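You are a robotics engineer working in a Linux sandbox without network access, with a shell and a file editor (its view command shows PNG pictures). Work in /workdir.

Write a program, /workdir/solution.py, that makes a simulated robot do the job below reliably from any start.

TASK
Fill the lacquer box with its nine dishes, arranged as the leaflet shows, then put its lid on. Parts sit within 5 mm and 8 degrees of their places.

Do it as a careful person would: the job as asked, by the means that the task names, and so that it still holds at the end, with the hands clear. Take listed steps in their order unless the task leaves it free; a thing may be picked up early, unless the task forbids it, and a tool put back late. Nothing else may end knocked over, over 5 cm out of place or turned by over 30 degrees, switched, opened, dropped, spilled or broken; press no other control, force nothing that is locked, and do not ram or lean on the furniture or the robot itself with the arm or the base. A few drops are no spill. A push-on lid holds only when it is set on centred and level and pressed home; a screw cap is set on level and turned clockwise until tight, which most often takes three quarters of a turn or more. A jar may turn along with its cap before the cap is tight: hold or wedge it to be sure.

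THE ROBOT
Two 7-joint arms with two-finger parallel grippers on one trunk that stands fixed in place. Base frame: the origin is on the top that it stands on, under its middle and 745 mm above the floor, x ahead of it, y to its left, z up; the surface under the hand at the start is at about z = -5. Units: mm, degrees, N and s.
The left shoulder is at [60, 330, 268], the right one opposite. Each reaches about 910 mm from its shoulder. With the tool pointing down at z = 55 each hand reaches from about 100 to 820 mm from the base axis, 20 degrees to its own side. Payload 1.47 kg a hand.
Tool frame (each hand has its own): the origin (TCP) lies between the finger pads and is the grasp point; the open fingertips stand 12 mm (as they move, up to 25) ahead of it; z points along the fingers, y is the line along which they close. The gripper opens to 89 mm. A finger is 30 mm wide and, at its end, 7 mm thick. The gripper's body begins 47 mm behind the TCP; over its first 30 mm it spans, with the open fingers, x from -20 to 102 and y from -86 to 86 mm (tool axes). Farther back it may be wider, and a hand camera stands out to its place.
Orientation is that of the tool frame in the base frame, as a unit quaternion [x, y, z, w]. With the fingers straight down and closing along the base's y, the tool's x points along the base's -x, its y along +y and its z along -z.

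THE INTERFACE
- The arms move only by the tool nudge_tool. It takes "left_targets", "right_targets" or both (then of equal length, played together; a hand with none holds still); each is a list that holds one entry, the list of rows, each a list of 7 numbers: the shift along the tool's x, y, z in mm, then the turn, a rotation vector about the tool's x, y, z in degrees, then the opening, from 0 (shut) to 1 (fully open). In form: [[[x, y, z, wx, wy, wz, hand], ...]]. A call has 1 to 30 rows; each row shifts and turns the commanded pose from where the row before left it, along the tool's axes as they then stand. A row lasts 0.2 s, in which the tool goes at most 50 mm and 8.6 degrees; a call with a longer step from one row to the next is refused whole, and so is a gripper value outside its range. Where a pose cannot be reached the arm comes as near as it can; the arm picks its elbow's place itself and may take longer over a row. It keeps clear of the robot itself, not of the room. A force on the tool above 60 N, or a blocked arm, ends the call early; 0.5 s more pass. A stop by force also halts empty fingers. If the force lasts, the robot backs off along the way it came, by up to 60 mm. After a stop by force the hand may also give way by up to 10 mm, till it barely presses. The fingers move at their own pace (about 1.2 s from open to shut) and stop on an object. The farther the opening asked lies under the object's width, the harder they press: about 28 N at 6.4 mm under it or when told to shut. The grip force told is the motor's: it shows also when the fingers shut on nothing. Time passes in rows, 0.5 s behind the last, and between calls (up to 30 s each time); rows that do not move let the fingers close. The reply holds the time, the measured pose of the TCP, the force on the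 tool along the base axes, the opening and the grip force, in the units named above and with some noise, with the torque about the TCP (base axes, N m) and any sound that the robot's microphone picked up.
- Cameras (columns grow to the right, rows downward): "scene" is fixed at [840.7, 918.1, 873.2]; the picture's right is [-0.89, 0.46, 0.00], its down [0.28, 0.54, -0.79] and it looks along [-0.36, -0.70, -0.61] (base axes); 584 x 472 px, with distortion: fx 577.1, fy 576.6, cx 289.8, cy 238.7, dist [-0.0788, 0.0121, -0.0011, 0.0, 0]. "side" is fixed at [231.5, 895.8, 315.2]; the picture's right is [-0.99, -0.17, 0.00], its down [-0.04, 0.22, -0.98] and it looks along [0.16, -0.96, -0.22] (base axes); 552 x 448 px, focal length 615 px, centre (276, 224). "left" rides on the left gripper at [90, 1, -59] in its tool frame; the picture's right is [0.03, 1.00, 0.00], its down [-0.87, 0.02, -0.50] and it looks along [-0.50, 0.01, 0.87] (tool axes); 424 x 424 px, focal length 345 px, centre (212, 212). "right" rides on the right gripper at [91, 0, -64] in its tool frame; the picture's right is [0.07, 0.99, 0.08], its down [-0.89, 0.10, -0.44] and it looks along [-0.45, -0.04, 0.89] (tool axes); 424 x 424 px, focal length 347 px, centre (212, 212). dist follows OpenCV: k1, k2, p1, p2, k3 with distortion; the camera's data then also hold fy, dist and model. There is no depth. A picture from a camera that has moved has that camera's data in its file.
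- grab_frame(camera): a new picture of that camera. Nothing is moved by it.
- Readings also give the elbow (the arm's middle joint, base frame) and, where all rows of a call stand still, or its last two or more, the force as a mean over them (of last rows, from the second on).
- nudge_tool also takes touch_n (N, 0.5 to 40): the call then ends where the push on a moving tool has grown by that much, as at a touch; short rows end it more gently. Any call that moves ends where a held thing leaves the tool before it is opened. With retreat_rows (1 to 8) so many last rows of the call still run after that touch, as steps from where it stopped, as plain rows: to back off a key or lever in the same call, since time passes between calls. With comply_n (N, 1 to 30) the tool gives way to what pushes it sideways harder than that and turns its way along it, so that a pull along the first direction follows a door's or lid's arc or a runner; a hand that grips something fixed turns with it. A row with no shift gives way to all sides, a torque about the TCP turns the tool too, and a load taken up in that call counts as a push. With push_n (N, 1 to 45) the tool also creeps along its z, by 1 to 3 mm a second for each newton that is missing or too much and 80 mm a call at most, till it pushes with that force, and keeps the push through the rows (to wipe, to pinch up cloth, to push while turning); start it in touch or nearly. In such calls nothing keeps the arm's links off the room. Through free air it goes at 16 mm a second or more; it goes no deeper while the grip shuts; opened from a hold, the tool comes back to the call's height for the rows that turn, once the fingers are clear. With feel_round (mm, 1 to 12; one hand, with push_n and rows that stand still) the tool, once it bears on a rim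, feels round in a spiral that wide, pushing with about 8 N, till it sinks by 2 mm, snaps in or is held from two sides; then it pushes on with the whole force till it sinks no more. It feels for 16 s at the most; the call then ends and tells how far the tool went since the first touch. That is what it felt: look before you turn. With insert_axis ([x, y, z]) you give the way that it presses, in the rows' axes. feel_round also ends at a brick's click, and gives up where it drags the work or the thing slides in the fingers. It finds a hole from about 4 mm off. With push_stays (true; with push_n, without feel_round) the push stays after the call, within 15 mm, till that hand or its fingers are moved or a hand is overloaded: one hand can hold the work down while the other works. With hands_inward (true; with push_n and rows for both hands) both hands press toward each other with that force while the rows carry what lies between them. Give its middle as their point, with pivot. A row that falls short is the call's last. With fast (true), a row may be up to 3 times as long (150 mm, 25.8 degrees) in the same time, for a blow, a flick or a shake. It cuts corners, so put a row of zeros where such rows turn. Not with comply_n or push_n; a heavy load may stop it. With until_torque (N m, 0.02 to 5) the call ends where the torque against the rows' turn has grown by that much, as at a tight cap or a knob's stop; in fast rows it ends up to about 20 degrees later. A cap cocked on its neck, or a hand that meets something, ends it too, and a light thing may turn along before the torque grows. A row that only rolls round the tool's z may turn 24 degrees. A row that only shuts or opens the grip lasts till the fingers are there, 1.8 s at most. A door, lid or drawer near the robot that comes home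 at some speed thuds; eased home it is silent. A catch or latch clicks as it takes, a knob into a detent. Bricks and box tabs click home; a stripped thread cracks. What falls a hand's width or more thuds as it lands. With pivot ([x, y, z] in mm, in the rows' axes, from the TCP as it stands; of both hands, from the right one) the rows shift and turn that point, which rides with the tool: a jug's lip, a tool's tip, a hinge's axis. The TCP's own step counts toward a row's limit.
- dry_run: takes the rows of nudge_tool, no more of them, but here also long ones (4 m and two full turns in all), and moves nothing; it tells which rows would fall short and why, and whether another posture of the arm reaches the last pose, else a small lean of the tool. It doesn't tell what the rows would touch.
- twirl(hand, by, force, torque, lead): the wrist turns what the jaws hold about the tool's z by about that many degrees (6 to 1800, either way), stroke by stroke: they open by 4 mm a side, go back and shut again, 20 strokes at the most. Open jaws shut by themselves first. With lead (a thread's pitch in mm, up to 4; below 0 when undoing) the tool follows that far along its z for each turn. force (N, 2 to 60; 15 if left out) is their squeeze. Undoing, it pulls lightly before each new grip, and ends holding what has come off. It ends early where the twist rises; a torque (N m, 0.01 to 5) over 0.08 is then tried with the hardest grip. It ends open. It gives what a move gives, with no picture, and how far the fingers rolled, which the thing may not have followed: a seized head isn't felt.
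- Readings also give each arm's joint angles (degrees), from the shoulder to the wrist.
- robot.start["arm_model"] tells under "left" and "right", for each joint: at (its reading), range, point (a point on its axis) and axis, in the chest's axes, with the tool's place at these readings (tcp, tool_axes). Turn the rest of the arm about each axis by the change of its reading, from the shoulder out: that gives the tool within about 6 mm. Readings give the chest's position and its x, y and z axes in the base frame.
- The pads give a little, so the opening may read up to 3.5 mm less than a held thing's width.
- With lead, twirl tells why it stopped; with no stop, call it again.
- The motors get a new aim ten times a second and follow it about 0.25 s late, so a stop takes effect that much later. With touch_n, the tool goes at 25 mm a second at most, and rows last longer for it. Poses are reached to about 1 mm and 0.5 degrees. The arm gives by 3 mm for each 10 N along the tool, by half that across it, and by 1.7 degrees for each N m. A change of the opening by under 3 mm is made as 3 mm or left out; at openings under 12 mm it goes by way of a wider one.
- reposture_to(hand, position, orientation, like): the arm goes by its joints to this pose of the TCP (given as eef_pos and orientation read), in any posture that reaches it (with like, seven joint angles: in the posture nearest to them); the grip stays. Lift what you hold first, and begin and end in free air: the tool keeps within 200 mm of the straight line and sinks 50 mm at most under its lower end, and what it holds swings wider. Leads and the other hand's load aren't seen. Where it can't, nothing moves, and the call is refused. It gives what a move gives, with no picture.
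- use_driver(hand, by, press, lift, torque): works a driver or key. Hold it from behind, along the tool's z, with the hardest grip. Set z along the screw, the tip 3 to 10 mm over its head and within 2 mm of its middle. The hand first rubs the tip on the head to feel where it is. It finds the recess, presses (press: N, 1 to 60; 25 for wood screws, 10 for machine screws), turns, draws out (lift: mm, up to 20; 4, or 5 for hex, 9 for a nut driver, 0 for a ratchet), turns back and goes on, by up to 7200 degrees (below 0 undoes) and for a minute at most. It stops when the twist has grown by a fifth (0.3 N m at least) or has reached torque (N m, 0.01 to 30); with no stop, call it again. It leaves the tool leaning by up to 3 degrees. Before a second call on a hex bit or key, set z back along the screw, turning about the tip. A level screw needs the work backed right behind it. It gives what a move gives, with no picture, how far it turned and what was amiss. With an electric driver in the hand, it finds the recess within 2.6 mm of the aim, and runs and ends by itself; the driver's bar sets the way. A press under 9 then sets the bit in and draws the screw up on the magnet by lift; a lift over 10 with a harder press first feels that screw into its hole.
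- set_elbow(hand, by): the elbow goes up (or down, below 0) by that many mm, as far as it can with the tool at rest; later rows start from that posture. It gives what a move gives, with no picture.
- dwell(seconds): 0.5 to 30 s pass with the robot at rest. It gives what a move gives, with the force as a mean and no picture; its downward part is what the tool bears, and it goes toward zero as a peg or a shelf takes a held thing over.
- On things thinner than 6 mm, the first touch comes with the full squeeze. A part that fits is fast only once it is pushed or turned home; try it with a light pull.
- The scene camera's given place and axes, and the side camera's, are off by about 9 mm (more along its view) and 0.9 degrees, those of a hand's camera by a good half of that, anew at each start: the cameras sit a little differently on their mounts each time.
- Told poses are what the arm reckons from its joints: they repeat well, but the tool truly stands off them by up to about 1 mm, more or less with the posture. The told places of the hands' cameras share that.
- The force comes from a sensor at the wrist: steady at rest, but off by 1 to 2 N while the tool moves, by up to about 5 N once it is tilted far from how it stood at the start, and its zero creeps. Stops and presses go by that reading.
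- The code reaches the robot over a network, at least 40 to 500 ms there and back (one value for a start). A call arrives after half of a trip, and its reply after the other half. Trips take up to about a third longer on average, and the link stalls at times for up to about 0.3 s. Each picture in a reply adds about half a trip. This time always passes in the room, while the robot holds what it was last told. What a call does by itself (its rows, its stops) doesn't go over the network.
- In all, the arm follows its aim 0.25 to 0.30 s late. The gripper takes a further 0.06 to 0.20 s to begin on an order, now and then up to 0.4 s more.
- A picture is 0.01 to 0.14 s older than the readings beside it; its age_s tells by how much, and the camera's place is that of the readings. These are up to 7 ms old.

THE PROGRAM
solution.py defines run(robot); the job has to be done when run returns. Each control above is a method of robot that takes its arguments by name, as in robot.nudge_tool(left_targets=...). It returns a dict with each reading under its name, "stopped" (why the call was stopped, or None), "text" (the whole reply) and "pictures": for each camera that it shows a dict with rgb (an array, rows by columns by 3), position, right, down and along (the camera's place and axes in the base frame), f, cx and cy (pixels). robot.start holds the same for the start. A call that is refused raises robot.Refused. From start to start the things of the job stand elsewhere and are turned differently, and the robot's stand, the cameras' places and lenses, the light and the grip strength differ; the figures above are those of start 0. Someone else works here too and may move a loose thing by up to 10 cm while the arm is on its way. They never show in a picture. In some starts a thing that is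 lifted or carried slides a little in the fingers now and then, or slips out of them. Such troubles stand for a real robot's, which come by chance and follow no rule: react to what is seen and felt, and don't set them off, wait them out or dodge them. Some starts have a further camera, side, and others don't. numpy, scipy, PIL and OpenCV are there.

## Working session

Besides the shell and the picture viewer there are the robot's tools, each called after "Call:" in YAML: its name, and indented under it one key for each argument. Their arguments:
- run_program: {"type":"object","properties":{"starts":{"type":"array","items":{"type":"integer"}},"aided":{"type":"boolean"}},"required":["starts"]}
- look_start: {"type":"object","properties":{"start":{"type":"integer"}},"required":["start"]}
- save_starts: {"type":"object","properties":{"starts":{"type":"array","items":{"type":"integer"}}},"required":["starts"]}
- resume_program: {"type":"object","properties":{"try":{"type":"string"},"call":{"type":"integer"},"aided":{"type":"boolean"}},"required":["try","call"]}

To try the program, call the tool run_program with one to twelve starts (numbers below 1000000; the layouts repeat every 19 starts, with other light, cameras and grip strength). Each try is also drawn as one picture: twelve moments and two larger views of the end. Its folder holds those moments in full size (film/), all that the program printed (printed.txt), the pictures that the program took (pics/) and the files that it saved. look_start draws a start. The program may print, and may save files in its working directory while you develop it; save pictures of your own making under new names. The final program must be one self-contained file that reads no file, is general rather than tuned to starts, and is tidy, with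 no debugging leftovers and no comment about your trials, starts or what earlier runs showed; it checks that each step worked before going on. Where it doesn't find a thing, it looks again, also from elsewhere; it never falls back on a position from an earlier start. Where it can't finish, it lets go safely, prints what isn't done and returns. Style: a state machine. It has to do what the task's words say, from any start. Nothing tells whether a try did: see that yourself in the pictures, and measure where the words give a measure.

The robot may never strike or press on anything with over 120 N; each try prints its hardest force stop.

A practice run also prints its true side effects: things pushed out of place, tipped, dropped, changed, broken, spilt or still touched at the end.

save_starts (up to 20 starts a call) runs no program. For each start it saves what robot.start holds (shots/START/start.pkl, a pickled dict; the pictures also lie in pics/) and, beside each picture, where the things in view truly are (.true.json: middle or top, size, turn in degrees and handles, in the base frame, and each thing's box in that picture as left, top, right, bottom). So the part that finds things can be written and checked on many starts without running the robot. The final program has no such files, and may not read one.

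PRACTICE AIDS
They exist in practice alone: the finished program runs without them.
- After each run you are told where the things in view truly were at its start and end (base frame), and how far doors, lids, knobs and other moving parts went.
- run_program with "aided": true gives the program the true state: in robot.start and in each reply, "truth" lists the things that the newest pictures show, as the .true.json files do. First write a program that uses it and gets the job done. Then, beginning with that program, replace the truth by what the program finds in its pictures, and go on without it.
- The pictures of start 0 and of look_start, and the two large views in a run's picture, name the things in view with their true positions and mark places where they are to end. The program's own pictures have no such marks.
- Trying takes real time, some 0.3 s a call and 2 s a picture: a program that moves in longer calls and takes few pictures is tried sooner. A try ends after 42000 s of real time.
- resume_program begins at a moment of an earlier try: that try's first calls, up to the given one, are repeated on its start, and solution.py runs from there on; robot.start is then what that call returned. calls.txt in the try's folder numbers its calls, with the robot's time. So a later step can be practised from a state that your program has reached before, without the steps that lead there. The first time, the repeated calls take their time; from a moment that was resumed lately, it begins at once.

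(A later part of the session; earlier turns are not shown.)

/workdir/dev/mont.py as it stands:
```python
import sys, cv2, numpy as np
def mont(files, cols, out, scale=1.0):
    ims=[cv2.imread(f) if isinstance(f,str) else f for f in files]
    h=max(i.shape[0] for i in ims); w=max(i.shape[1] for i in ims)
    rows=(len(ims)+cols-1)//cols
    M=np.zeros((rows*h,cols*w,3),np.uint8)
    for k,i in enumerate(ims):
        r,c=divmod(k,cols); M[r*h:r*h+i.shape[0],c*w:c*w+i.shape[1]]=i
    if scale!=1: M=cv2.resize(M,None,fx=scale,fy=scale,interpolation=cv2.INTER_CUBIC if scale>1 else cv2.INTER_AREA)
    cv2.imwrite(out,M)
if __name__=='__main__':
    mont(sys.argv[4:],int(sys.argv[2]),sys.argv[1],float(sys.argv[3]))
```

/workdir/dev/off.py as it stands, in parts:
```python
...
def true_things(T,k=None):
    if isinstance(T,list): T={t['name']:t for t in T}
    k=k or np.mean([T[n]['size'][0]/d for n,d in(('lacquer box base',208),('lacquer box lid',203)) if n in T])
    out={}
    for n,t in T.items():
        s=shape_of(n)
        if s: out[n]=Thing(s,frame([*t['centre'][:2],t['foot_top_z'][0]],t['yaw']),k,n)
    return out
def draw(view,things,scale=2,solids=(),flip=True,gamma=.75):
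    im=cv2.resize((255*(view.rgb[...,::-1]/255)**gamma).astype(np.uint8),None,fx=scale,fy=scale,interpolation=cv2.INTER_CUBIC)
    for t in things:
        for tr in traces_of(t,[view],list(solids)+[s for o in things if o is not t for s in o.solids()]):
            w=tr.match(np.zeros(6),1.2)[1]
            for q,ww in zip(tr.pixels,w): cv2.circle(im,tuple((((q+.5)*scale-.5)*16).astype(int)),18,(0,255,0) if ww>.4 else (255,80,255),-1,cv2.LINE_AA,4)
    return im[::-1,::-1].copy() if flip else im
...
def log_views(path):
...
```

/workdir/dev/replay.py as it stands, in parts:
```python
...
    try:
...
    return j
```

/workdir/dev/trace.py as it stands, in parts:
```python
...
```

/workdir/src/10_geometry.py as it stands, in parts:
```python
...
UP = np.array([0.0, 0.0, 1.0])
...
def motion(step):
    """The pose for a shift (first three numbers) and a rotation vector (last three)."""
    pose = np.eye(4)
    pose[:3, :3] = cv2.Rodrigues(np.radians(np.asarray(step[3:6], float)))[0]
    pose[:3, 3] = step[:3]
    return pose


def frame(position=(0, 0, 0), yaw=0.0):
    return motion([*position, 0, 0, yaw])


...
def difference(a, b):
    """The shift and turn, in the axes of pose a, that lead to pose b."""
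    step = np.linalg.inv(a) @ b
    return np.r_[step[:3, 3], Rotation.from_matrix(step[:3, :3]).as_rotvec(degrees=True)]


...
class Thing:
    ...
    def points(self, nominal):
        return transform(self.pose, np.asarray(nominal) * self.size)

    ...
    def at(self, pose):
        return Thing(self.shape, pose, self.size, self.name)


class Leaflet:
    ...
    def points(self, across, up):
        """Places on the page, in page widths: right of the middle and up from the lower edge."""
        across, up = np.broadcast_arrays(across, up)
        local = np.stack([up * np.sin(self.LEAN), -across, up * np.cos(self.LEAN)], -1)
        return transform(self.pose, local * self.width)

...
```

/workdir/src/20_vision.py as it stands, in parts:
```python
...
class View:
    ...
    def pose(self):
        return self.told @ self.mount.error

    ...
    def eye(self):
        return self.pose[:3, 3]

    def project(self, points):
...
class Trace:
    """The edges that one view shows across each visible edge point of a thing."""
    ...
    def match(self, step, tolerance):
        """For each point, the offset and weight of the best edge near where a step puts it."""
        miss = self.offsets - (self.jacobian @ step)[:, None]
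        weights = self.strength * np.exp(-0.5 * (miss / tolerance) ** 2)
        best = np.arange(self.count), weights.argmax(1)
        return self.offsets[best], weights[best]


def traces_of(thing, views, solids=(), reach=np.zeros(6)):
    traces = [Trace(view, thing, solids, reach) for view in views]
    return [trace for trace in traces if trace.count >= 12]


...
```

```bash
        grip = part.pose @ frame(yaw=transfer.turn) @ transfer.hold
        above = grip @ frame([0, 0, -70])
        arm.asked_gap = max(self.width + 20, 70)
        ready = self.refold(arm, transfer.fold, above) and self.travel(arm, above)
        if ready:
            if not self.table.follow_part(part, [arm.look()], [10, 10, 0, 0, 0, 8]):
                self.table.forget(part)
                return State.RECOVER
            hover = self.above_goal(self.hover_height())
            ready = arm.can_follow([grip, *arm.arc(grip, hover, hover[2, 3], 0, 1), self.above_goal(0)])
        if not ready:
            self.failed[part.name].add(transfer.key)
            self.refold(arm, 0, arm.tool)
            return State.CHOOSE
        part.pose = part.pose @ frame(yaw=transfer.turn)
        return State.GRIP

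    def grip(self):
        """Lower the fingers round the part, stopping at any touch, and close them on it."""
        part, arm = self.part, self.transfer.arm
        grip, space = part.pose @ self.transfer.hold, self.space(arm, part)
        arm.asked_gap = self.width + next(
            (spare for spare in (16, 12) if space.clearance(hand_balls(self.width + spare), [grip])[0] > 3), 8)
        arm.move(grip @ frame([0, 0, -36]), pace=12)
        if arm.move(grip @ frame([0, 0, -26]), grip, pace=4, touch_n=4):
            arm.set_gap(self.width - 9)
            if abs(arm.gap - self.width) < 4:
                self.failed[part.name].clear()
                self.blocked = 0
                return State.CARRY
        self.table.forget(part)
        return State.RECOVER

    def carry(self):
        """Lift the part and bring it above its goal."""
        arm = self.transfer.arm
        lift = CUP_HEIGHT if self.part in self.table.in_box() else 15
        arrived = (arm.move(raised(arm.tool, lift), pace=8)
                   and self.travel(arm, self.above_goal(self.hover_height()), self.part))
        if not self.holding():
            self.table.forget(self.part)
            return State.RECOVER
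        return State.ALIGN if arrived else self.set_aside()

    def set_aside(self):
        """Give up the present goal for the nearest free spot on the table."""
        arm, part = self.transfer.arm, self.part
        self.tries[part.name] += 1
        spots = [spot for spot in self.table.free_spots(part) if 240 < apart(spot, arm.base) < 650
                 and apart(spot, self.goal[:3, 3]) > 60]
        if not spots or self.tries[part.name] > self.TRIES_PER_PART + 2:
            arm.move(raised(arm.tool, self.table.level - part.position[2] - 5), pace=3, touch_n=3)
            self.table.forget(part)
            return State.RECOVER
        spot = min(spots, key=lambda spot: apart(spot, part.position))
        swung = bearing(spot - arm.base) - bearing(part.position - arm.base)
        self.transfer = replace(self.transfer, target=frame(spot, yaw_of(part.pose) + swung), final=False)
        self.blocked = 0
        return State.CARRY

    def align(self):
        """See how the part now lies in the fingers, and where the box now is."""
        part, table, arm = self.part, self.table, self.transfer.arm
        view = arm.look()
        tries = [fit(part, [view], reach) for reach in ([1, 2, 2, 2, 0.5, 1], [1, 8, 15, 14, 0.5, 1])]
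        seen = tries[tries[1].quality > tries[0].quality + 0.04]
        if seen.quality > 0.3:
            part.pose = seen.pose
            self.transfer.hold = np.linalg.inv(seen.pose) @ arm.tool
        if not self.transfer.final:
            return State.LOWER
        if part.shape is not LID:
            box = fit(table.box, [view], [2.5, 2.5, 0, 0, 0, 1], table.solids(table.box))
            if box.quality > CONFIRMED and np.abs(difference(box.pose, table.box.pose)).max() < 3:
                table.move_box(box, part)
                return State.LOWER
        helper, before = self.rig.other(arm), table.box.pose
        found = False
        for turn in (40, -40):
            heading = bearing(helper.base - table.box.position) + turn * helper.side
            found = found or table.follow_box(self.look_at(helper, table.box.position, heading, 470, -18), part)
        if not found or apart(before[:3, 3], table.box.position) > 10:
            self.park(helper)
            return State.CARRY if found else self.set_aside()
        return State.LOWER

    def lower(self):
        """Feel the way down where there is most room, slide into the place and set the part down."""
        part, arm = self.part, self.transfer.arm
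        hover = self.hover_height()
        first = second = direction(137.0 * self.blocked) * min(0.7 * max(self.blocked - 1, 0), 2.5)
        if self.transfer.final and part.shape is not LID:
            outline = part.at(self.goal).points(Shape(part.shape.outline, 0, 0, 2.0).edges[:, 0])
            first = second = first + self.table.way_in(part, outline)
            if part.shape is DISH:
                inward = -self.goal[:3, 0]
                second = first + inward * max(5.0 - first @ inward, 0)
        entry = hover - 16
        path = [(entry, first), (entry - 11, first), (entry - 16, second), (2.5, second)]
        path = path if self.transfer.final else [(2.5, first)]
        free = all(arm.move(*[self.above_goal(*point) for point in points], pace=3, touch_n=3)
                   for points in (path[:1], path[1:]) if points)
        if free:
            arm.move(self.above_goal(2.0, second * (part.shape is LID)), pace=2)
            arm.move(raised(arm.tool, -8), pace=1, touch_n=6 if part.shape is LID else 3)
        if not self.holding():
            self.table.forget(part)
            return State.RECOVER
        if free or part.position[2] - self.goal[2, 3] < 4:
            return State.RELEASE
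        self.blocked += 1
        arm.move(raised(arm.tool, self.goal[2, 3] + hover - part.position[2]), pace=8)
        if not self.holding():
            self.table.forget(part)
            return State.RECOVER
        return State.ALIGN if self.blocked < self.TRIES_TO_LOWER else self.set_aside()

    def release(self):
        """Open the fingers a little and draw them out straight up."""
        part, arm = self.part, self.transfer.arm
        part.pose = frame([*part.position[:2], self.goal[2, 3]], yaw_of(part.pose))
        arm.set_gap(self.width + 8)
        arm.move(raised(arm.tool, 45), pace=12)
        self.refold(arm, 0, arm.tool)
        return State.INSPECT

    def recover(self):
        """Let go of whatever is between the fingers and back off upward."""
        arm = self.transfer.arm
        arm.set_gap(max(arm.gap + 4, self.width + 8))
        arm.move(raised(arm.tool, max(self.table.level + 150 - arm.tool[2, 3], 0)), pace=15)
        self.refold(arm, 0, arm.tool)
        return State.SEARCH

    def inspect(self):
        """Look at the box and measure all that is in it or on it."""
        table, lid = self.table, self.table.parts[LID_NAME]
        arm = self.arm_for(table.box.position)
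        closed = apart(lid.position, table.box.position) < BOX_FOOT
        doubtful = [lid] if closed else table.in_box()
        for turn, distance in ((0, 290), (100, 400)):
            views = self.look_at(arm, table.box.position + UP * 20, yaw_of(arm.tool) + turn, distance, 12)
            if closed or table.follow_box(views):
                reach = [5, 5, 16, 5, 5, 4] if closed else [4, 4, 0, 0, 0, 5]
                doubtful = [part for part in doubtful if not table.follow_part(part, views, reach)]
                if not doubtful:
                    return State.CHOOSE
        for part in doubtful:
            table.forget(part)
        return State.SEARCH

    def finish(self):
        """Take the hands clear and tell what is not done."""
        for arm in self.rig.arms:
            arm.asked_gap = FULL_GAP
            self.park(arm)
        undone = [name for name in SHAPES if not self.table.seated(name)]
        print("Not in place: " + ", ".join(undone) if undone else "The box is filled and its lid is on.")
        return State.END


def run(robot):
    Job(robot).run()
E
python - <<'E'
import re
def sub(f,a,b):
    s=open(f).read(); assert a in s,(f,a); open(f,'w').write(s.replace(a,b))
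sub('src/00_head.py','from enum','from collections import Counter, defaultdict\nfrom dataclasses import dataclass, replace\nfrom enum')
f='src/20_vision.py'
sub(f,'''        self.doubt = 7.0
''','''        self.calibrated = False

    @property
    def doubt(self):
        return 2.0 if self.calibrated else 7.0
''')
sub(f,'''def calibrate(box, sightings):
    """Correct a hand camera's mount, and the box's pose and size, from fits in several views."""
    views = [view for view, _ in sightings]
    mount, origin, size = views[0].mount, box.pose, box.size
    traces = [trace for view, seen in sightings for trace in traces_of(seen, [view])]
''','''def calibrate(box, views):
    """Correct a hand camera's mount, and the box's pose and size; tells whether all views agree."""
    sightings = [(view, fit(box, [view], [32, 32, 35, 1.5, 1.5, 9])) for view in views]
    traces = [Trace(view, seen) for view, seen in sightings if seen.quality > 0.5]
    if len(traces) < 4:
        return False
    views = [trace.view for trace in traces]
    mount, origin, size = views[0].mount, box.pose, box.size
''')
sub(f,'''    mount.doubt = 2.0
    return min((trace.match(np.zeros(6), 1.2)[1].mean() for trace in traces), default=0.0)
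''','''    agreeing = [trace for trace in traces if trace.match(np.zeros(6), 1.2)[1].mean() > 0.5]
    mount.calibrated = len(agreeing) == len(views)
    if not mount.calibrated:
        mount.error = np.eye(4)
    return mount.calibrated


def mostly_seen(thing, views, solids):
    corners = thing.points(thing.shape.outline + UP * thing.shape.height)
    return np.any([view.sees(corners, solids) for view in views], 0).mean() > 0.7
''')
sub(f,"def __init__(self, view, thing, solids, reach):","def __init__(self, view, thing, solids=(), reach=np.zeros(6)):")
sub(f,"return [list(FILLINGS)[kind] for kind in kinds]","return tuple(list(FILLINGS)[kind] for kind in kinds)")
sub(f,"0.365 + steps, 0.15 - steps","leaflet.RING[0] + steps, leaflet.RING[1] - steps")
f='src/10_geometry.py'
sub(f,"    ASPECT, LEAN, DEPTH = 0.73, np.radians(30), 0.46\n","    ASPECT, LEAN, DEPTH = 0.73, np.radians(30), 0.46\n    RING = 0.365, 0.16\n")
sub(f,"        return transform(self.pose, block([self.DEPTH * self.width, 900], [-1500, 1500], [0, 1500]))","        behind = self.DEPTH * self.width + 50\n        return transform(self.pose, block([behind, 900], [-1500, 1500], [0, 1500]))")
sub(f,"        self.colour = None\n","")
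f='src/30_arm.py'
sub(f,"        self.fold = 0\n","        self.fold = 0\n        self.parked = False\n")
sub(f,'''    def polar(self, pose):
        """A pose as swing, radius and height about the arm's base, and the roll of the wrist."""
        swing, middle = bearing(pose[:3, 3] - self.base), 140 * self.side * self.fold
        roll = middle + wrap(yaw_of(pose) - swing - middle)
''','''    def polar(self, pose, fold=0):
        """A pose as swing, radius and height about the arm's base, and the roll of the wrist."""
        swing = bearing(pose[:3, 3] - self.base)
        roll = wrap(yaw_of(pose) - swing - 140 * self.side * fold)
''')
sub(f,'''    def pose_at(self, swing, radius, height, roll):
        return hand_pose(self.base + direction(swing) * radius + UP * height, swing + roll)''','''    def pose_at(self, swing, radius, height, roll, fold=0):
        heading = swing + roll + 140 * self.side * fold
        return hand_pose(self.base + direction(swing) * radius + UP * height, heading)''')
sub(f,"first, last = self.polar(start), self.polar(goal)","first, last = self.polar(start, self.fold), self.polar(goal, self.fold)")
sub(f,"            poses.append(self.pose_at(swing, radius + bulge * np.sin(np.pi * share), height, roll))","            radius += bulge * np.sin(np.pi * share)\n            poses.append(self.pose_at(swing, radius, height, roll, self.fold))")
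sub(f,'''        roll = wrap(yaw_of(goal) - bearing(goal[:3, 3] - self.base) - 140 * self.side * fold)
        return abs(roll) < 170 and''','''        _, radius, _, roll = self.polar(goal, fold)
        return radius < 760 and abs(roll) < 170 and''')
E
cat > dev/trace.py <<'E'
# ======== development tracing
_NAMES={'apricot dish':'dried apricot dish','berry dish':'berry sweet dish','ginkgo dish':'ginkgo nut dish','jujube dish':'jujube dish','pollen dish':'pine pollen sweet dish','rice dish':'rice puff dish','sesame dish':'black sesame sweet dish','walnut dish':'walnut dish','pine nut cup':'pine nut cup','lid':'lacquer box lid','':'lacquer box base'}
_FITS=[]; _NOTES=[]
_fit=fit
def fit(thing,views,reach,solids=()):
    r=_fit(thing,views,reach,solids); _FITS.append((r,views,solids,thing)); return r
def _terr(job,t):
    T=getattr(job.rig.robot,'truth',{}).get(_NAMES[t.name])
    if not T: return ''
    d=difference(frame([*T['centre'][:2],T['foot_top_z'][0]],T['yaw']),t.pose); d[5]=wrap(yaw_of(t.pose)-T['yaw'],t.shape.period); return f"terr{d[[0,1,2,5]]}"+(f"tilt{T['tilt']}" if T['tilt'] else '')
def _serr(job,t):
    P=job.table.box.pose@job.table.places[t.name]; d=difference(P,t.pose); return np.r_[d[:3],wrap(yaw_of(t.pose)-yaw_of(P),t.shape.period),tilt_of(t.pose)]
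def _wrap_state(name):
    f=getattr(Job,name)
    def g(s):
        import time
        n=len(_FITS); t0=time.process_time(); h0=s.transfer.hold if s.transfer else None; _NOTES.clear()
        r=f(s); q=' '.join(f'{x[0].name[:2]}{x[0].quality:.2f}' for x in _FITS[n:][:14]); x=''; T=s.table
        if name=='calibrate': x=f"k {T.box.size:.3f} {_terr(s,T.box)}"
        if name=='search': q=''; x=' '.join(f'{p.name[:3]}{p.position[:2].astype(int)}' for p in T.parts.values() if not T.seated(p.name))
        if name=='choose' and r is State.APPROACH: x=f"== {s.part.name} {s.transfer.key} tilt {tilt_of(s.part.pose):.0f}"
        if name=='approach': x=_terr(s,s.part)
        if name=='grip': x=f'gap {s.transfer.arm.gap-s.width:.1f}'
        if name=='align': x=f"slid{difference(np.linalg.inv(h0),np.linalg.inv(s.transfer.hold))} {_terr(s,s.part)} box {_terr(s,T.box)}"
        if name=='lower': x=f'{_serr(s,s.part)}'
        if name=='inspect': x=f"{_serr(s,s.part)} {_terr(s,s.part)} worst {max([0]+[np.linalg.norm(_serr(s,p)[:3]) for p in T.in_box()]):.1f}"
        if name!='release' or _NOTES: print(f"{len(s.rig.robot.log)-1} {s.rig.readings['time']:.0f}s {name}>{r.name[:5]} {q} {x} {' '.join(_NOTES)}"+(f' cpu{time.process_time()-t0:.0f}' if time.process_time()-t0>3 else ''))
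        return r
    setattr(Job,name,g)
for _s in State:
    if _s is not State.END: _wrap_state(_s.name.lower())
_move=Arm.move
def _m(s,*p,**k):
    r=_move(s,*p,**k)
    if not r:
        st=s.rig.readings['stopped']; d=difference(s.tool,p[-1])
        _NOTES.append(f"touch{d[2]:.1f}" if st and 'as was asked' in st else f"!{s.name} short{d} at{s.polar(p[-1])} {st and st[:70]}")
    return r
Arm.move=_m
_route=Arm.route
def _r(s,a,b,*x,**k):
    r=_route(s,a,b,*x,**k)
    if r is None: _NOTES.append(f'!noroute {s.name} {s.polar(a)}>{s.polar(b)}')
    return r
Arm.route=_r
E
cat > dev/replay.py <<'E'
"""replay a logged run through the current src (must make the same calls)"""
import sys,glob,pickle
sys.path.insert(0,'/workdir/dev')
import off
from off import *
exec(compile(open('/workdir/dev/trace.py').read(),'trace','exec'),off.__dict__)
class End(Exception): pass
class Replay:
    class Refused(Exception): pass
    def __init__(s,path,upto=10**9):
        s.L=pickle.load(open(glob.glob(f'/workdir/runs/{path}/log.pkl')[0],'rb')); s.start=s.L[0][2]; s.log=[s.L[0]]; s.truth={}; s.upto=upto
    def __getattr__(s,n):
        def g(**k):
            i=len(s.log)
            if i>=len(s.L) or i>s.upto or s.L[i][0]!=n: raise End(f'{i} {n}')
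            s.log.append(s.L[i]); r=s.L[i][2]
            if isinstance(r,str): raise s.Refused(r)
            for t in r.get('truth') or []: s.truth[t['name']]=t
            return r
        return g
def replay(path,upto=10**9,quiet=True):
    import io,contextlib
    j=off.Job(Replay(path,upto))
    try:
        with contextlib.redirect_stdout(io.StringIO() if quiet else sys.stdout): j.run()
    except End as e: print('replay ended',e)
    return j
E
dev/build.sh dev/trace.py dev/hooks.py; python --version; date
```

```text
Python 3.13.15
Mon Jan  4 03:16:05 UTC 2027
```

Call:
run_program:
  starts: [32]
  aided: true

```text
start 32: the program ran to its end; ended at 649 s after 338 calls; force stops 0; side effects: none; picture: runs/012_start32/film.png
truly, at the start (base frame, mm): lacquer box base middle [402.0, -23.0, 7.0], turned -92.0 degrees; jujube dish middle [518.0, -303.0, 12.0], turned 76.0 degrees; rice puff dish middle [179.0, 80.0, 12.0], turned -158.0 degrees; ginkgo nut dish middle [312.0, -422.0, 12.0], turned -55.0 degrees; dried apricot dish middle [405.0, -312.0, 12.0], turned 2.0 degrees; black sesame sweet dish middle [558.0, 146.0, 12.0], turned -161.0 degrees; pine pollen sweet dish middle [450.0, -201.0, 12.0], turned -102.0 degrees; berry sweet dish middle [207.0, -114.0, 12.0], turned 175.0 degrees; walnut dish middle [428.0, 131.0, 12.0], turned 14.0 degrees; pine nut cup middle [293.0, -221.0, 20.0], turned 15.0 degrees; lacquer box lid middle [506.0, 326.0, 37.0], turned 28.0 degrees; lacquer box leaflet middle [709.0, -26.0, 123.0], turned -91.0 degrees
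truly, at the end (base frame, mm): lacquer box base middle [403.0, -27.0, 7.0], turned -91.0 degrees; jujube dish middle [344.0, -25.0, 20.0], turned 178.0 degrees; ginkgo nut dish middle [402.0, -88.0, 20.0], turned -91.0 degrees; dried apricot dish middle [444.0, -70.0, 20.0], turned -46.0 degrees; black sesame sweet dish middle [464.0, -27.0, 20.0], turned -1.0 degrees; pine pollen sweet dish middle [447.0, 15.0, 20.0], turned 44.0 degrees; berry sweet dish middle [406.0, 33.0, 20.0], turned 89.0 degrees; walnut dish middle [361.0, 17.0, 20.0], turned 134.0 degrees; pine nut cup middle [403.0, -28.0, 28.0], turned 44.0 degrees; lacquer box lid middle [403.0, -29.0, 44.0], turned -2.0 degrees
-1.3  0.8 -0.6] 
251 479s grip>CARRY  gap 0.4 
253 482s carry>ALIGN   
254 482s align>LOWER ap0.81 ap0.81 0.76 slid[ 0.3  0.4  0.1 -0.4 -0.1 -0.3] terr[-0.3 -0.9  0.6 -0.8] box terr[-0.1 -0.9  0.8 -0.7] 
258 490s lower>RELEA  [0.9 0.2 2.  0.3 0.2] touch7.9
262 496s inspect>CHOOS 0.81 wa0.78 se0.67 ap0.80 gi0.83 be0.80 po0.73 [-1.3  2.6 -0.   0.4  0. ] terr[-0.9  0.5  0.3  0.1] worst 3.5 
262 496s choose>APPRO  == rice dish ('right', 0, -90, 0, True) tilt 0 
265 500s approach>GRIP ri0.85 terr[ 0.4  0.1  0.8 -0.3] 
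268 506s grip>CARRY  gap 0.4 
270 510s carry>ALIGN   
271 510s align>LOWER ri0.89 ri0.89 0.91 slid[-0.1  0.8 -0.3  0.8  0.1  0.3] terr[ 0.5 -0.1  0.3  0.7] box terr[ 0.2 -0.9  0.8 -0.5] 
275 519s lower>RELEA  [0.9 0.8 0.5 0.3 0.2] touch5.8
280 527s inspect>CHOOS 0.82 wa0.72 se0.91 ap0.92 gi0.74 be0.83 po0.88 ri0.66 [ 1.7 -0.1 -0.   0.2  0. ] terr[ 2.8 -1.1  0.3 -0.2] worst 2.1 
280 527s choose>APPRO  == jujube dish ('right', 0, -90, 0, True) tilt 0 
283 533s approach>GRIP ju0.89 terr[ 0.3  1.   0.8 -0.3] 
286 539s grip>CARRY  gap 0.4 
288 544s carry>ALIGN   
289 544s align>LOWER ju0.81 ju0.81 0.88 slid[ 0.1 -0.4  0.9  0.4 -0.   0.1] terr[0.3 0.7 1.3 0.3]tilt1 box terr[ 0.2 -0.3  0.8 -0.6] 
293 553s lower>RELEA  [-0.2 -0.1  1.7 -0.1  0.6] touch6.9
297 558s inspect>CHOOS 0.73 ju0.75 wa0.76 se0.69 ap0.87 gi0.81 be0.80 po0.83 ri0.71 [-0.9 -0.6 -0.  -0.4  0. ] terr[0.7 0.8 0.3 0.2] worst 3.6 
297 558s choose>APPRO  == pine nut cup ('right', 270, 90, 0, True) tilt 0 
300 562s approach>GRIP pi0.91 terr[-1.1  0.1  0.8  0.2] 
303 569s grip>CARRY  gap 0.3 
305 573s carry>ALIGN   
306 573s align>LOWER pi0.85 pi0.84 0.85 slid[ 0.1  0.2  0.5 -0.4  0.3 -0.4] terr[-0.7 -0.3  1.2 -0.8]tilt1 box terr[ 0.8 -0.8  0.8 -0.3] 
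310 581s lower>RELEA  [ 0.4 -0.4  1.3 -0.4  0.4] touch6.8
314 586s inspect>CHOOS 0.81 pi0.79 ju0.89 wa0.92 se0.65 ap0.81 gi0.80 be0.75 po0.75 ri0.80 [ 0.2 -0.6 -0.   0.1  0. ] terr[-1.3  0.5  0.3 -0.3] worst 3.5 
314 586s choose>APPRO  == lid ('left', 225, 90, 0, True) tilt 0 
319 600s approach>GRIP li0.69 terr[0.3 1.  0.8 0.8] 
322 606s grip>CARRY  gap -0.4 
324 611s carry>ALIGN   
327 617s align>LOWER li0.78 li0.78 0.76 slid[-0.3 -0.4 -1.9  0.1 -0.3  0. ] terr[-0.4  0.5  0.   0.9] box terr[ 1.2  0.2  0.8 -0.3] 
331 626s lower>RELEA  [ 0.5  0.2 -0.7 -0.2  0.2] touch5.1
337 642s inspect>CHOOS li0.97 [-0.4 -1.2  0.6 -0.3  0.4] terr[-0.2 -0.4  1.3  0.4] worst 3.5 
337 642s choose>FINIS   
The box is filled and its lid is on.
338 649s finish>END
```

```bash
cd /workdir && head -42 runs/012_start32/printed.txt | grep -v -e 'grip>CARRY' -e 'carry>ALIGN   $'
```

```text
32 50s survey>CALIB   
61 114s calibrate>READ_ 0.73 0.75 0.77 0.70 0.81 0.81 0.83 0.86 0.82 0.91 k 0.996 terr[ 0.2 -0.8  0.8  0.2] 
61 114s read_leaflet>SEARC li1.33 pi1.05 0.29 0.34 ju1.24 wa1.19 se1.12 ap1.14 gi1.08 be1.08 po1.08 ri1.06 0.36 0.40   cpu7
61 114s search>CHOOS  lid[504 327] pin[ 291 -221] juj[ 517 -303] wal[427 130] ses[557 147] apr[ 404 -313] gin[ 310 -424] ber[ 205 -114] pol[ 448 -202] ric[178  79] 
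61 114s choose>APPRO  == pollen dish ('right', 0, 90, 0, True) tilt 0 
64 128s approach>GRIP po0.84 terr[ 0.6 -1.   0.8 -0.4] 
70 141s align>LOWER po0.91 po0.91 0.88 slid[-0.2  0.1 -0.4 -1.   0.2 -0.1] terr[-0.1 -0.3  1.1 -0.7] box terr[-0.2 -0.4  0.8  0.2] 
74 149s lower>RELEA  [ 0.6 -1.1  0.5  0.1  0.1] touch6.8
78 155s inspect>CHOOS 0.85 po0.77 [ 0.6 -0.5 -0.   0.4  0. ] terr[-1.5 -0.1  0.3  0.5] worst 0.8 
78 155s choose>APPRO  == sesame dish ('left', 0, 90, 0, True) tilt 0 
84 171s approach>GRIP se0.66 terr[-0.9 -0.1  0.8  1.2] 
90 184s align>LOWER se0.68 se0.68 0.60 slid[-0.7 -2.8 -2.9 -0.8 -0.  -0.1] terr[-1.1 -2.1 -1.5  0.4] box terr[-0.1 -1.1  0.8  0.3] 
94 193s lower>RELEA  [ 1.1  0.6 -1.1  0.1  0.2] touch4.6
99 201s inspect>CHOOS 0.57 se0.63 po0.60 [-1.2  2.8 -0.   0.2  0. ] terr[-1.8  0.1  0.3 -0.3] worst 3.1 
99 201s choose>APPRO  == apricot dish ('right', 0, 90, 0, True) tilt 0 
105 216s approach>GRIP ap0.83 terr[-0.4 -0.3  0.8  0. ] 
111 227s align>LOWER ap0.80 ap0.81 0.77 slid[ 0.5  0.1  0.2  0.1  0.1 -0.1] terr[-0.4 -0.   1.2 -0.1]tilt1 box terr[-0.2 -0.9  0.8  0.2] 
115 235s lower>RELEA  [ 0.8  1.   1.2 -0.3  0.2] touch7.1
120 242s inspect>CHOOS 0.83 se0.71 ap0.79 po0.79 [-1.6  2.8 -0.  -0.4  0. ] terr[-2.7 -0.2  0.3 -0.2] worst 3.2 
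120 242s choose>APPRO  == ginkgo dish ('right', 0, 90, 0, True) tilt 0 
123 248s approach>GRIP gi0.86 terr[ 0.1 -0.9  0.8  0.2] 
129 260s align>LOWER gi0.78 gi0.78 0.74 slid[ 0.3  0.3  0.4 -0.4 -0.  -0.2] terr[ 0.7 -0.4  1.5  0.3] box terr[-0.  -1.4  0.8  0.2] 
133 268s lower>RELEA  [0.3 1.1 1.4 0.  0. ] touch7.8
137 274s inspect>CHOOS 0.84 se0.77 ap0.75 gi0.79 po0.80 [-1.7  1.7 -0.   0.3  0. ] terr[-1.2  0.2  0.3  0.5] worst 2.4 
137 274s choose>APPRO  == berry dish ('right', 0, -90, 0, True) tilt 0 
140 278s approach>GRIP be0.82 terr[0.6 0.8 0.8 0.4] 
146 290s align>LOWER be0.78 be0.78 0.82 slid[-0.3  0.5  0.4  0.6  0.   0. ] terr[-1.1  0.6  0.9  0.3] box terr[ 0.2 -1.1  0.8  0.3] 
150 298s lower>RELEA  [ 1.1 -0.4  1.5 -0.   0.3] touch7.6
154 304s inspect>CHOOS 0.84 se0.73 ap0.76 gi0.79 be0.80 po0.77 [ 1.1 -2.6 -0.  -0.2  0. ] terr[-0.6 -0.7  0.3  0. ] worst 2.8 
154 304s choose>APPRO  == walnut dish ('left', 0, -90, 0, True) tilt 0 
159 319s approach>GRIP wa0.64 terr[ 0.6 -0.3  0.8  0.8] 
```

View /workdir/runs/012_start32/film.png

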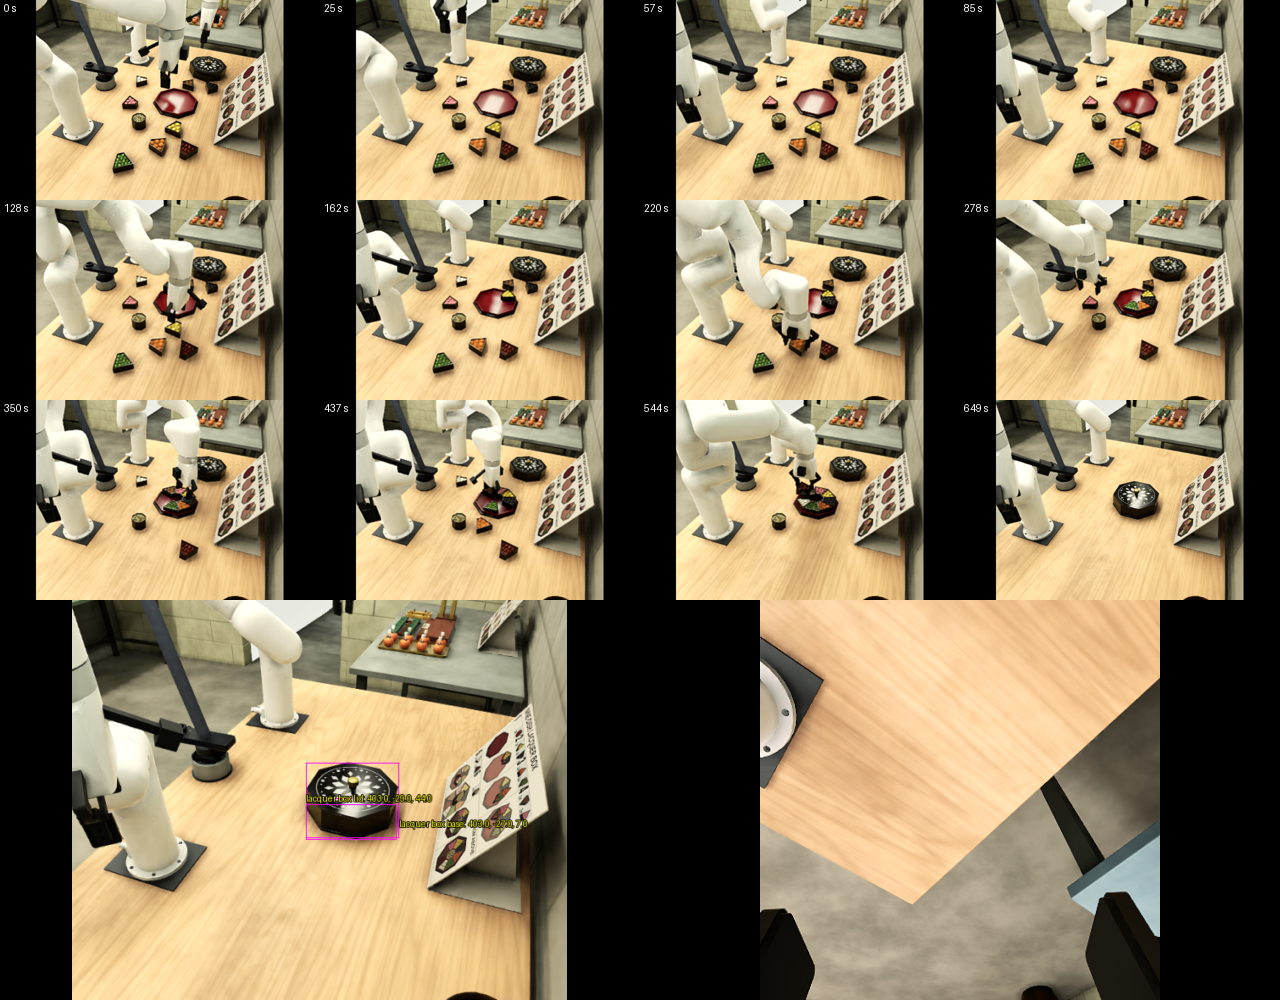

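```bash
cd /workdir && sed -n 43,76p runs/012_start32/printed.txt | grep -v -e 'grip>CARRY' -e 'carry>ALIGN   $' | cut -c1-170; cd dev; cat >> replay.py <<'E'
def crop(view,things,centre,half,scale,solids=(),gamma=.6,dots=True):
    im=draw(view,things if dots else [],scale,solids,flip=False,gamma=gamma); c=(view.project(centre)*scale).astype(int); h=half*scale
    im=cv2.copyMakeBorder(im,h,h,h,h,0); c=np.clip(c,0,424*scale); return im[c[1]:c[1]+2*h,c[0]:c[0]+2*h][::-1,::-1].copy()
E
cat > t.py <<'E'
from replay import *
j=replay('012_start32',121); F=off._FITS[-3:]; ims=[]
for r,V,sol,g in F[:2]:
    ims+=[crop(V[0],[r],r.position+UP*30,65,6,sol,dots=d) for d in(0,1)]
mont(ims,2,'/workdir/view/a.png')
E
python t.py
```

```text
165 331s align>LOWER wa0.69 wa0.71 0.71 slid[ 1.1  2.3 -2.3  0.8  0.  -0.1] terr[ 1.2  2.1 -1.   0.9] box terr[ 0.2 -0.8  0.8  0.4] 
169 340s lower>RELEA  [ 0.6 -0.7 -1.3 -0.2  0.3] touch4.5
174 347s inspect>CHOOS 0.62 wa0.77 se0.63 ap0.72 gi0.72 be0.65 po0.56 [-2.  -3.5  0.  -0.1  0. ] terr[-2.4 -0.   0.3  0.7] worst 4.7 
174 347s choose>APPRO  == apricot dish ('left', 0, 90, 0, True) tilt 0 
177 350s approach>GRIP ap0.60 terr[-1.  -3.1  0.3  0.6] 
183 359s align>LOWER ap0.71 ap0.71 0.53 slid[-1.1  0.1 -1.4 -0.7  0.   0.1] terr[-0.4 -1.8 -0.8  0.1] box terr[-0.1 -1.7  0.8  0.6] 
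187 368s lower>RELEA  [ 0.5  0.8  2.  -0.5  0.1] touch7.9
191 374s inspect>CHOOS 0.62 wa0.75 se0.68 ap0.62 gi0.73 be0.63 po0.65 [-3.   3.3 -0.  -0.1  0. ] terr[-0.7  2.2  0.3  0.9] worst 5.9 
191 374s choose>APPRO  == walnut dish ('left', 0, -90, 0, True) tilt 0 
194 376s approach>GRIP wa0.77 terr[0.7 0.8 0.3 0.9] 
200 386s align>LOWER wa0.68 wa0.69 0.77 slid[ 1.1  1.7 -2.1  0.6 -0.1  0.2] terr[ 0.3  1.6 -1.3  0.2] box terr[-0.3 -0.3  0.8 -0.1] 
204 394s lower>RELEA  [ 0.6 -0.5 -1.1 -0.1  0.2] touch4.8
208 400s inspect>CHOOS 0.61 wa0.78 se0.70 ap0.74 gi0.69 be0.65 po0.65 [-2.3 -3.2  0.   0.3  0. ] terr[-2.6  0.2  0.3  0.2] worst 5.3 
208 400s choose>APPRO  == apricot dish ('left', 0, -90, 0, False) tilt 0 
211 407s approach>GRIP ap0.64 terr[0.9 2.4 0.3 1.1] 
217 417s align>LOWER ap0.75 ap0.75 slid[ 1.1 -0.7 -1.7  1.1 -0.1  0.3] terr[ 1.3  1.5 -1.2  0.3]tilt1 box terr[ 0.  -0.5  0.8 -0.1] 
220 422s lower>RELEA  [  56.5 -131.7   -8.5   -2.1    0.4] touch4.1
224 429s inspect>CHOOS 0.62 wa0.69 se0.69 gi0.63 be0.64 po0.76 [  56.8 -133.3   -7.5   -2.4    0. ] terr[ 1.5  1.   0.8 -0.2] worst 4.4 
224 429s choose>APPRO  == walnut dish ('left', 0, 90, 0, True) tilt 0 
228 433s approach>GRIP wa0.71 terr[-1.2  0.7  0.3  0.4] 
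234 442s align>LOWER wa0.79 wa0.79 0.84 slid[-1.2 -2.6 -2.  -0.5 -0.   0.3] terr[-0.9 -1.1 -1.6  0.7] box terr[0.6 1.  0.8 0.2] 
238 451s lower>RELEA  [ 0.6 -0.5 -1.3  0.1  0. ] touch4.6
242 457s inspect>CHOOS 0.65 wa0.60 se0.78 gi0.64 be0.68 po0.74 [-3.   1.1 -0.  -0.1  0. ] terr[-3.   0.2  0.3  0.2] worst 3.2 
242 457s choose>APPRO  == apricot dish ('right', 0, 90, 0, True) tilt 0 
248 472s approach>GRIP ap0.86 terr[-0.5 -1.3  0.8 -0.6] 
replay ended 122 grab_frame
```

View /workdir/view/a.png

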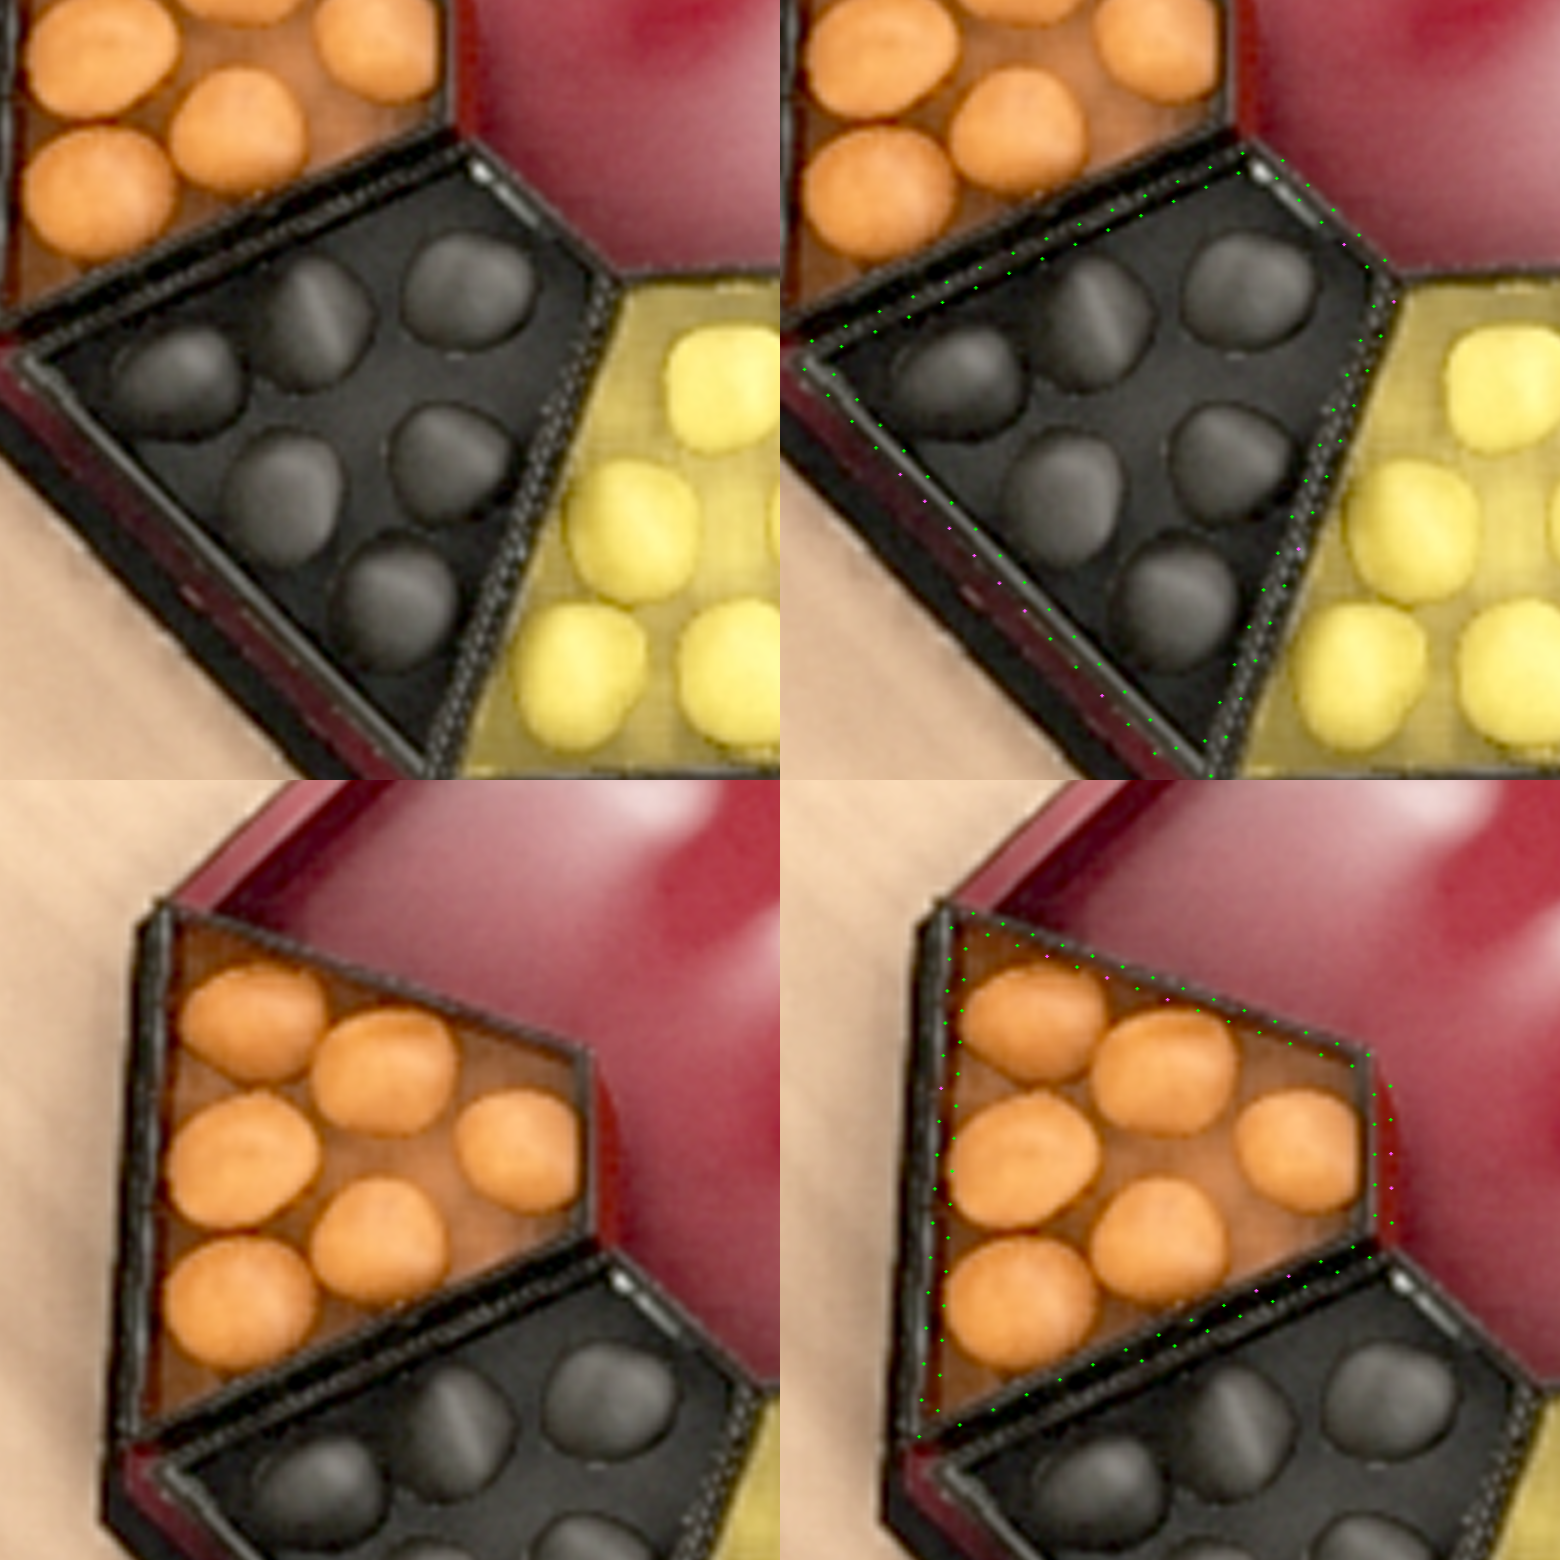

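```bash
cd /workdir/dev; cat > t.py <<'E'
from off import *
for n in('012_start32','011_start21','011_start34','011_start27'):
  V=log_views(n); T=V[19].truth; b=true_things(T)['lacquer box base']
  for cam in('left','right'):
    C=[v for v in V[10:20] if v.cam==cam]; g=b.at(b.pose); ok=calibrate(g,C); m=C[0].mount
    print(n,cam,ok,C[0].focal,C[0].distortion,difference(b.pose,g.pose)[[0,1,2,5]],round(g.size-b.size,4),difference(np.eye(4),m.error))
    f0=C[0].focal.copy(); e0=m.error.copy(); p0=g.pose.copy(); k0=g.size; d0=C[0].distortion
    for free in((0,0),(1,0),(1,1)):
      def res(x,M):
        m.error=e0@motion(x[:6]); g.pose=p0@frame(x[6:9],x[9]); g.size=k0+x[10]/100
        for v in C: v.focal=f0*(1+free[0]*x[11]/100); v.distortion=np.array(d0 if d0 is not None else [0]*5)+[free[1]*x[12]/100,0,0,0,0]
        return np.concatenate([np.sqrt(w)*(((t.view.project(g.points(t.nominal))-t.pixels)*t.normals).sum(1)-o) for t,o,w in M]+[x*.01])
      x=np.zeros(13); res(x,[])
      for it in range(3):
        M=[(t,*t.match(np.zeros(6),1.)) for t in traces_of(g,C)]; x=least_squares(res,x,args=(M,),loss='soft_l1',f_scale=.7).x; r=res(x,M)
      print('    ',free,'rms',r.std().round(3),difference(b.pose,g.pose)[[0,1,2,5]],round(g.size-b.size,4),x[11:])
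E
python t.py
```

```text
012_start32 left True [314. 314.] None [-0.22  0.18  0.45  0.74] -0.0123 [-4.21 -4.89 -4.26  0.04  0.61 -0.23]
     (0, 0) rms 0.304 [-0.22  0.17  0.46  0.84] -0.0124 [0. 0.]
     (1, 0) rms 0.304 [-0.22  0.15  0.42  0.87] -0.0156 [0.39 0.  ]
     (1, 1) rms 0.306 [-0.21  0.14  0.31  0.86] -0.0174 [0.61 0.42]
012_start32 right True [347.1 347.1] None [ 0.23 -0.82  0.8   0.19] -0.0044 [ 2.84 -0.45  3.42  0.16 -0.53  0.3 ]
     (0, 0) rms 0.269 [ 0.22 -0.82  0.79  0.13] -0.0045 [0. 0.]
     (1, 0) rms 0.267 [ 0.23 -0.82  0.67  0.14] -0.0119 [0.86 0.  ]
     (1, 1) rms 0.26 [ 0.21 -0.83  0.32  0.12] -0.011 [1.02 2.54]
011_start21 left True [315.1 315.1] None [-0.35  0.63 -0.59 -0.47] -0.0073 [ 1.11 -2.61  7.23  0.03 -0.59  0.02]
     (0, 0) rms 0.278 [-0.35  0.63 -0.6  -0.51] -0.0077 [0. 0.]
     (1, 0) rms 0.278 [-0.37  0.64 -0.68 -0.49] -0.0134 [0.74 0.  ]
     (1, 1) rms 0.279 [-0.38  0.64 -0.74 -0.49] -0.0132 [0.76 0.42]
011_start21 right True [369.8 369.8] None [-0.04  0.33 -0.1  -0.22] -0.0055 [-0.58  0.4  -2.74  0.07  0.03  0.78]
     (0, 0) rms 0.232 [-0.04  0.33 -0.1  -0.25] -0.0057 [0. 0.]
     (1, 0) rms 0.232 [-0.06  0.34 -0.22 -0.26] -0.0109 [0.63 0.  ]
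     (1, 1) rms 0.229 [-0.07  0.35 -0.38 -0.25] -0.0111 [0.79 1.11]
011_start34 left True [329. 329.] None [ 1.09  0.08 -0.48  0.18] -0.0081 [2.32 1.15 7.07 0.22 0.05 0.43]
     (0, 0) rms 0.305 [ 1.09  0.08 -0.48  0.13] -0.0085 [0. 0.]
     (1, 0) rms 0.305 [ 1.09  0.08 -0.49  0.13] -0.0086 [0.02 0.  ]
     (1, 1) rms 0.307 [ 1.09  0.08 -0.51  0.12] -0.0056 [-0.2   0.94]
011_start34 right True [310.3 310.3] None [ 0.97 -0.42 -0.31  0.71] -0.0015 [-2.3   0.42 -9.33 -0.82 -0.05 -0.29]
     (0, 0) rms 0.286 [ 0.97 -0.42 -0.3   0.75] -0.001 [0. 0.]
     (1, 0) rms 0.286 [ 0.97 -0.42 -0.3   0.76] -0.0006 [-0.05  0.  ]
     (1, 1) rms 0.289 [ 0.97 -0.43 -0.56  0.73] -0.004 [0.39 1.04]
011_start27 left True [324.7 324.7] None [-0.45  0.02 -0.99 -0.3 ] 0.001 [ 2.52 -4.95 -1.35  0.28  0.04  0.4 ]
     (0, 0) rms 0.237 [-0.45  0.02 -0.99 -0.37] 0.0012 [0. 0.]
     (1, 0) rms 0.235 [-0.44  0.02 -1.08 -0.37] -0.0054 [0.87 0.  ]
     (1, 1) rms 0.235 [-0.43  0.   -1.22 -0.33] -0.0061 [1.03 1.38]
011_start27 right True [301.8 301.8] None [ 0.34  0.41 -1.55 -0.43] -0.0021 [ 1.14 -0.87 -0.61  0.14 -0.26  0.18]
     (0, 0) rms 0.308 [ 0.34  0.41 -1.54 -0.53] -0.0019 [0. 0.]
     (1, 0) rms 0.31 [ 0.34  0.4  -1.64 -0.57] -0.0099 [0.98 0.  ]
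     (1, 1) rms 0.31 [ 0.35  0.39 -1.69 -0.54] -0.0077 [0.79 0.72]
```

```bash
cd /workdir/dev; cat > t.py <<'E'
from off import *
for n in('012_start32','011_start21','011_start34','011_start27'):
  V=log_views(n); T=V[19].truth; b=true_things(T)['lacquer box base']; print(n,b.size,T['lacquer box base']['size'],T['lacquer box lid']['size'])
  for cam in('left','right'):
    C=[v for v in V[:20] if v.cam==cam and Trace(v,b).count>120]; g=b.at(b.pose); ok=calibrate(g,C); m=C[0].mount
    print('  ',cam,ok,len(C),difference(b.pose,g.pose)[[0,1,2,5]],round(g.size-b.size,4),difference(np.eye(4),m.error),np.array([t.match(np.zeros(6),1.2)[1].mean() for t in traces_of(g,C)]))
E
python t.py
```

```text
012_start32 1.0 [208.0, 208.0, 21.0] [203.0, 203.0, 81.0]
   left True 8 [-0.24  0.26  0.59  0.29] -0.0037 [-2.3  -4.38 -6.67  0.02  0.19  0.08] [0.77 0.79 0.74 0.72 0.74 0.75 0.69 0.8 ]
   right True 8 [ 0.26 -0.82  0.82  0.24] -0.0016 [ 2.28 -0.56  2.52  0.12 -0.41  0.27] [0.86 0.87 0.86 0.81 0.81 0.84 0.81 0.88]
011_start21 0.9659316976127321 [201.0, 201.0, 20.0] [196.0, 196.0, 78.0]
   left True 10 [-0.42  0.75 -0.56  0.28] -0.0073 [-0.94 -2.2   7.18  0.11 -0.09 -0.59] [0.81 0.83 0.67 0.69 0.78 0.75 0.78 0.76 0.73 0.82]
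   right True 6 [-0.02  0.35 -0.1   0.01] -0.0054 [-0.98  0.57 -2.81  0.11  0.13  0.58] [0.79 0.83 0.85 0.87 0.8  0.9 ]
011_start34 1.053535903751421 [219.0, 219.0, 22.0] [214.0, 214.0, 85.0]
   left True 10 [ 1.05  0.03 -0.48  0.08] -0.0058 [ 2.96  1.74  6.39  0.33 -0.08  0.52] [0.79 0.66 0.67 0.8  0.8  0.71 0.77 0.76 0.73 0.75]
   right True 8 [ 0.99 -0.44 -0.33  0.15] -0.0039 [-0.19  0.46 -8.69 -0.79 -0.52  0.11] [0.68 0.79 0.74 0.78 0.82 0.82 0.75 0.86]
011_start27 0.9561978969306556 [199.0, 199.0, 20.0] [194.0, 194.0, 78.0]
   left True 8 [-0.41  0.01 -1.05 -0.15] -0.004 [ 2.16 -4.14  0.18  0.47  0.14  0.26] [0.86 0.83 0.74 0.79 0.85 0.82 0.78 0.9 ]
   right True 10 [ 0.33  0.44 -1.59 -0.25] -0.0056 [ 0.49 -0.15  0.48  0.29 -0.11  0.  ] [0.82 0.78 0.76 0.78 0.76 0.7  0.75 0.73 0.71 0.78]
```

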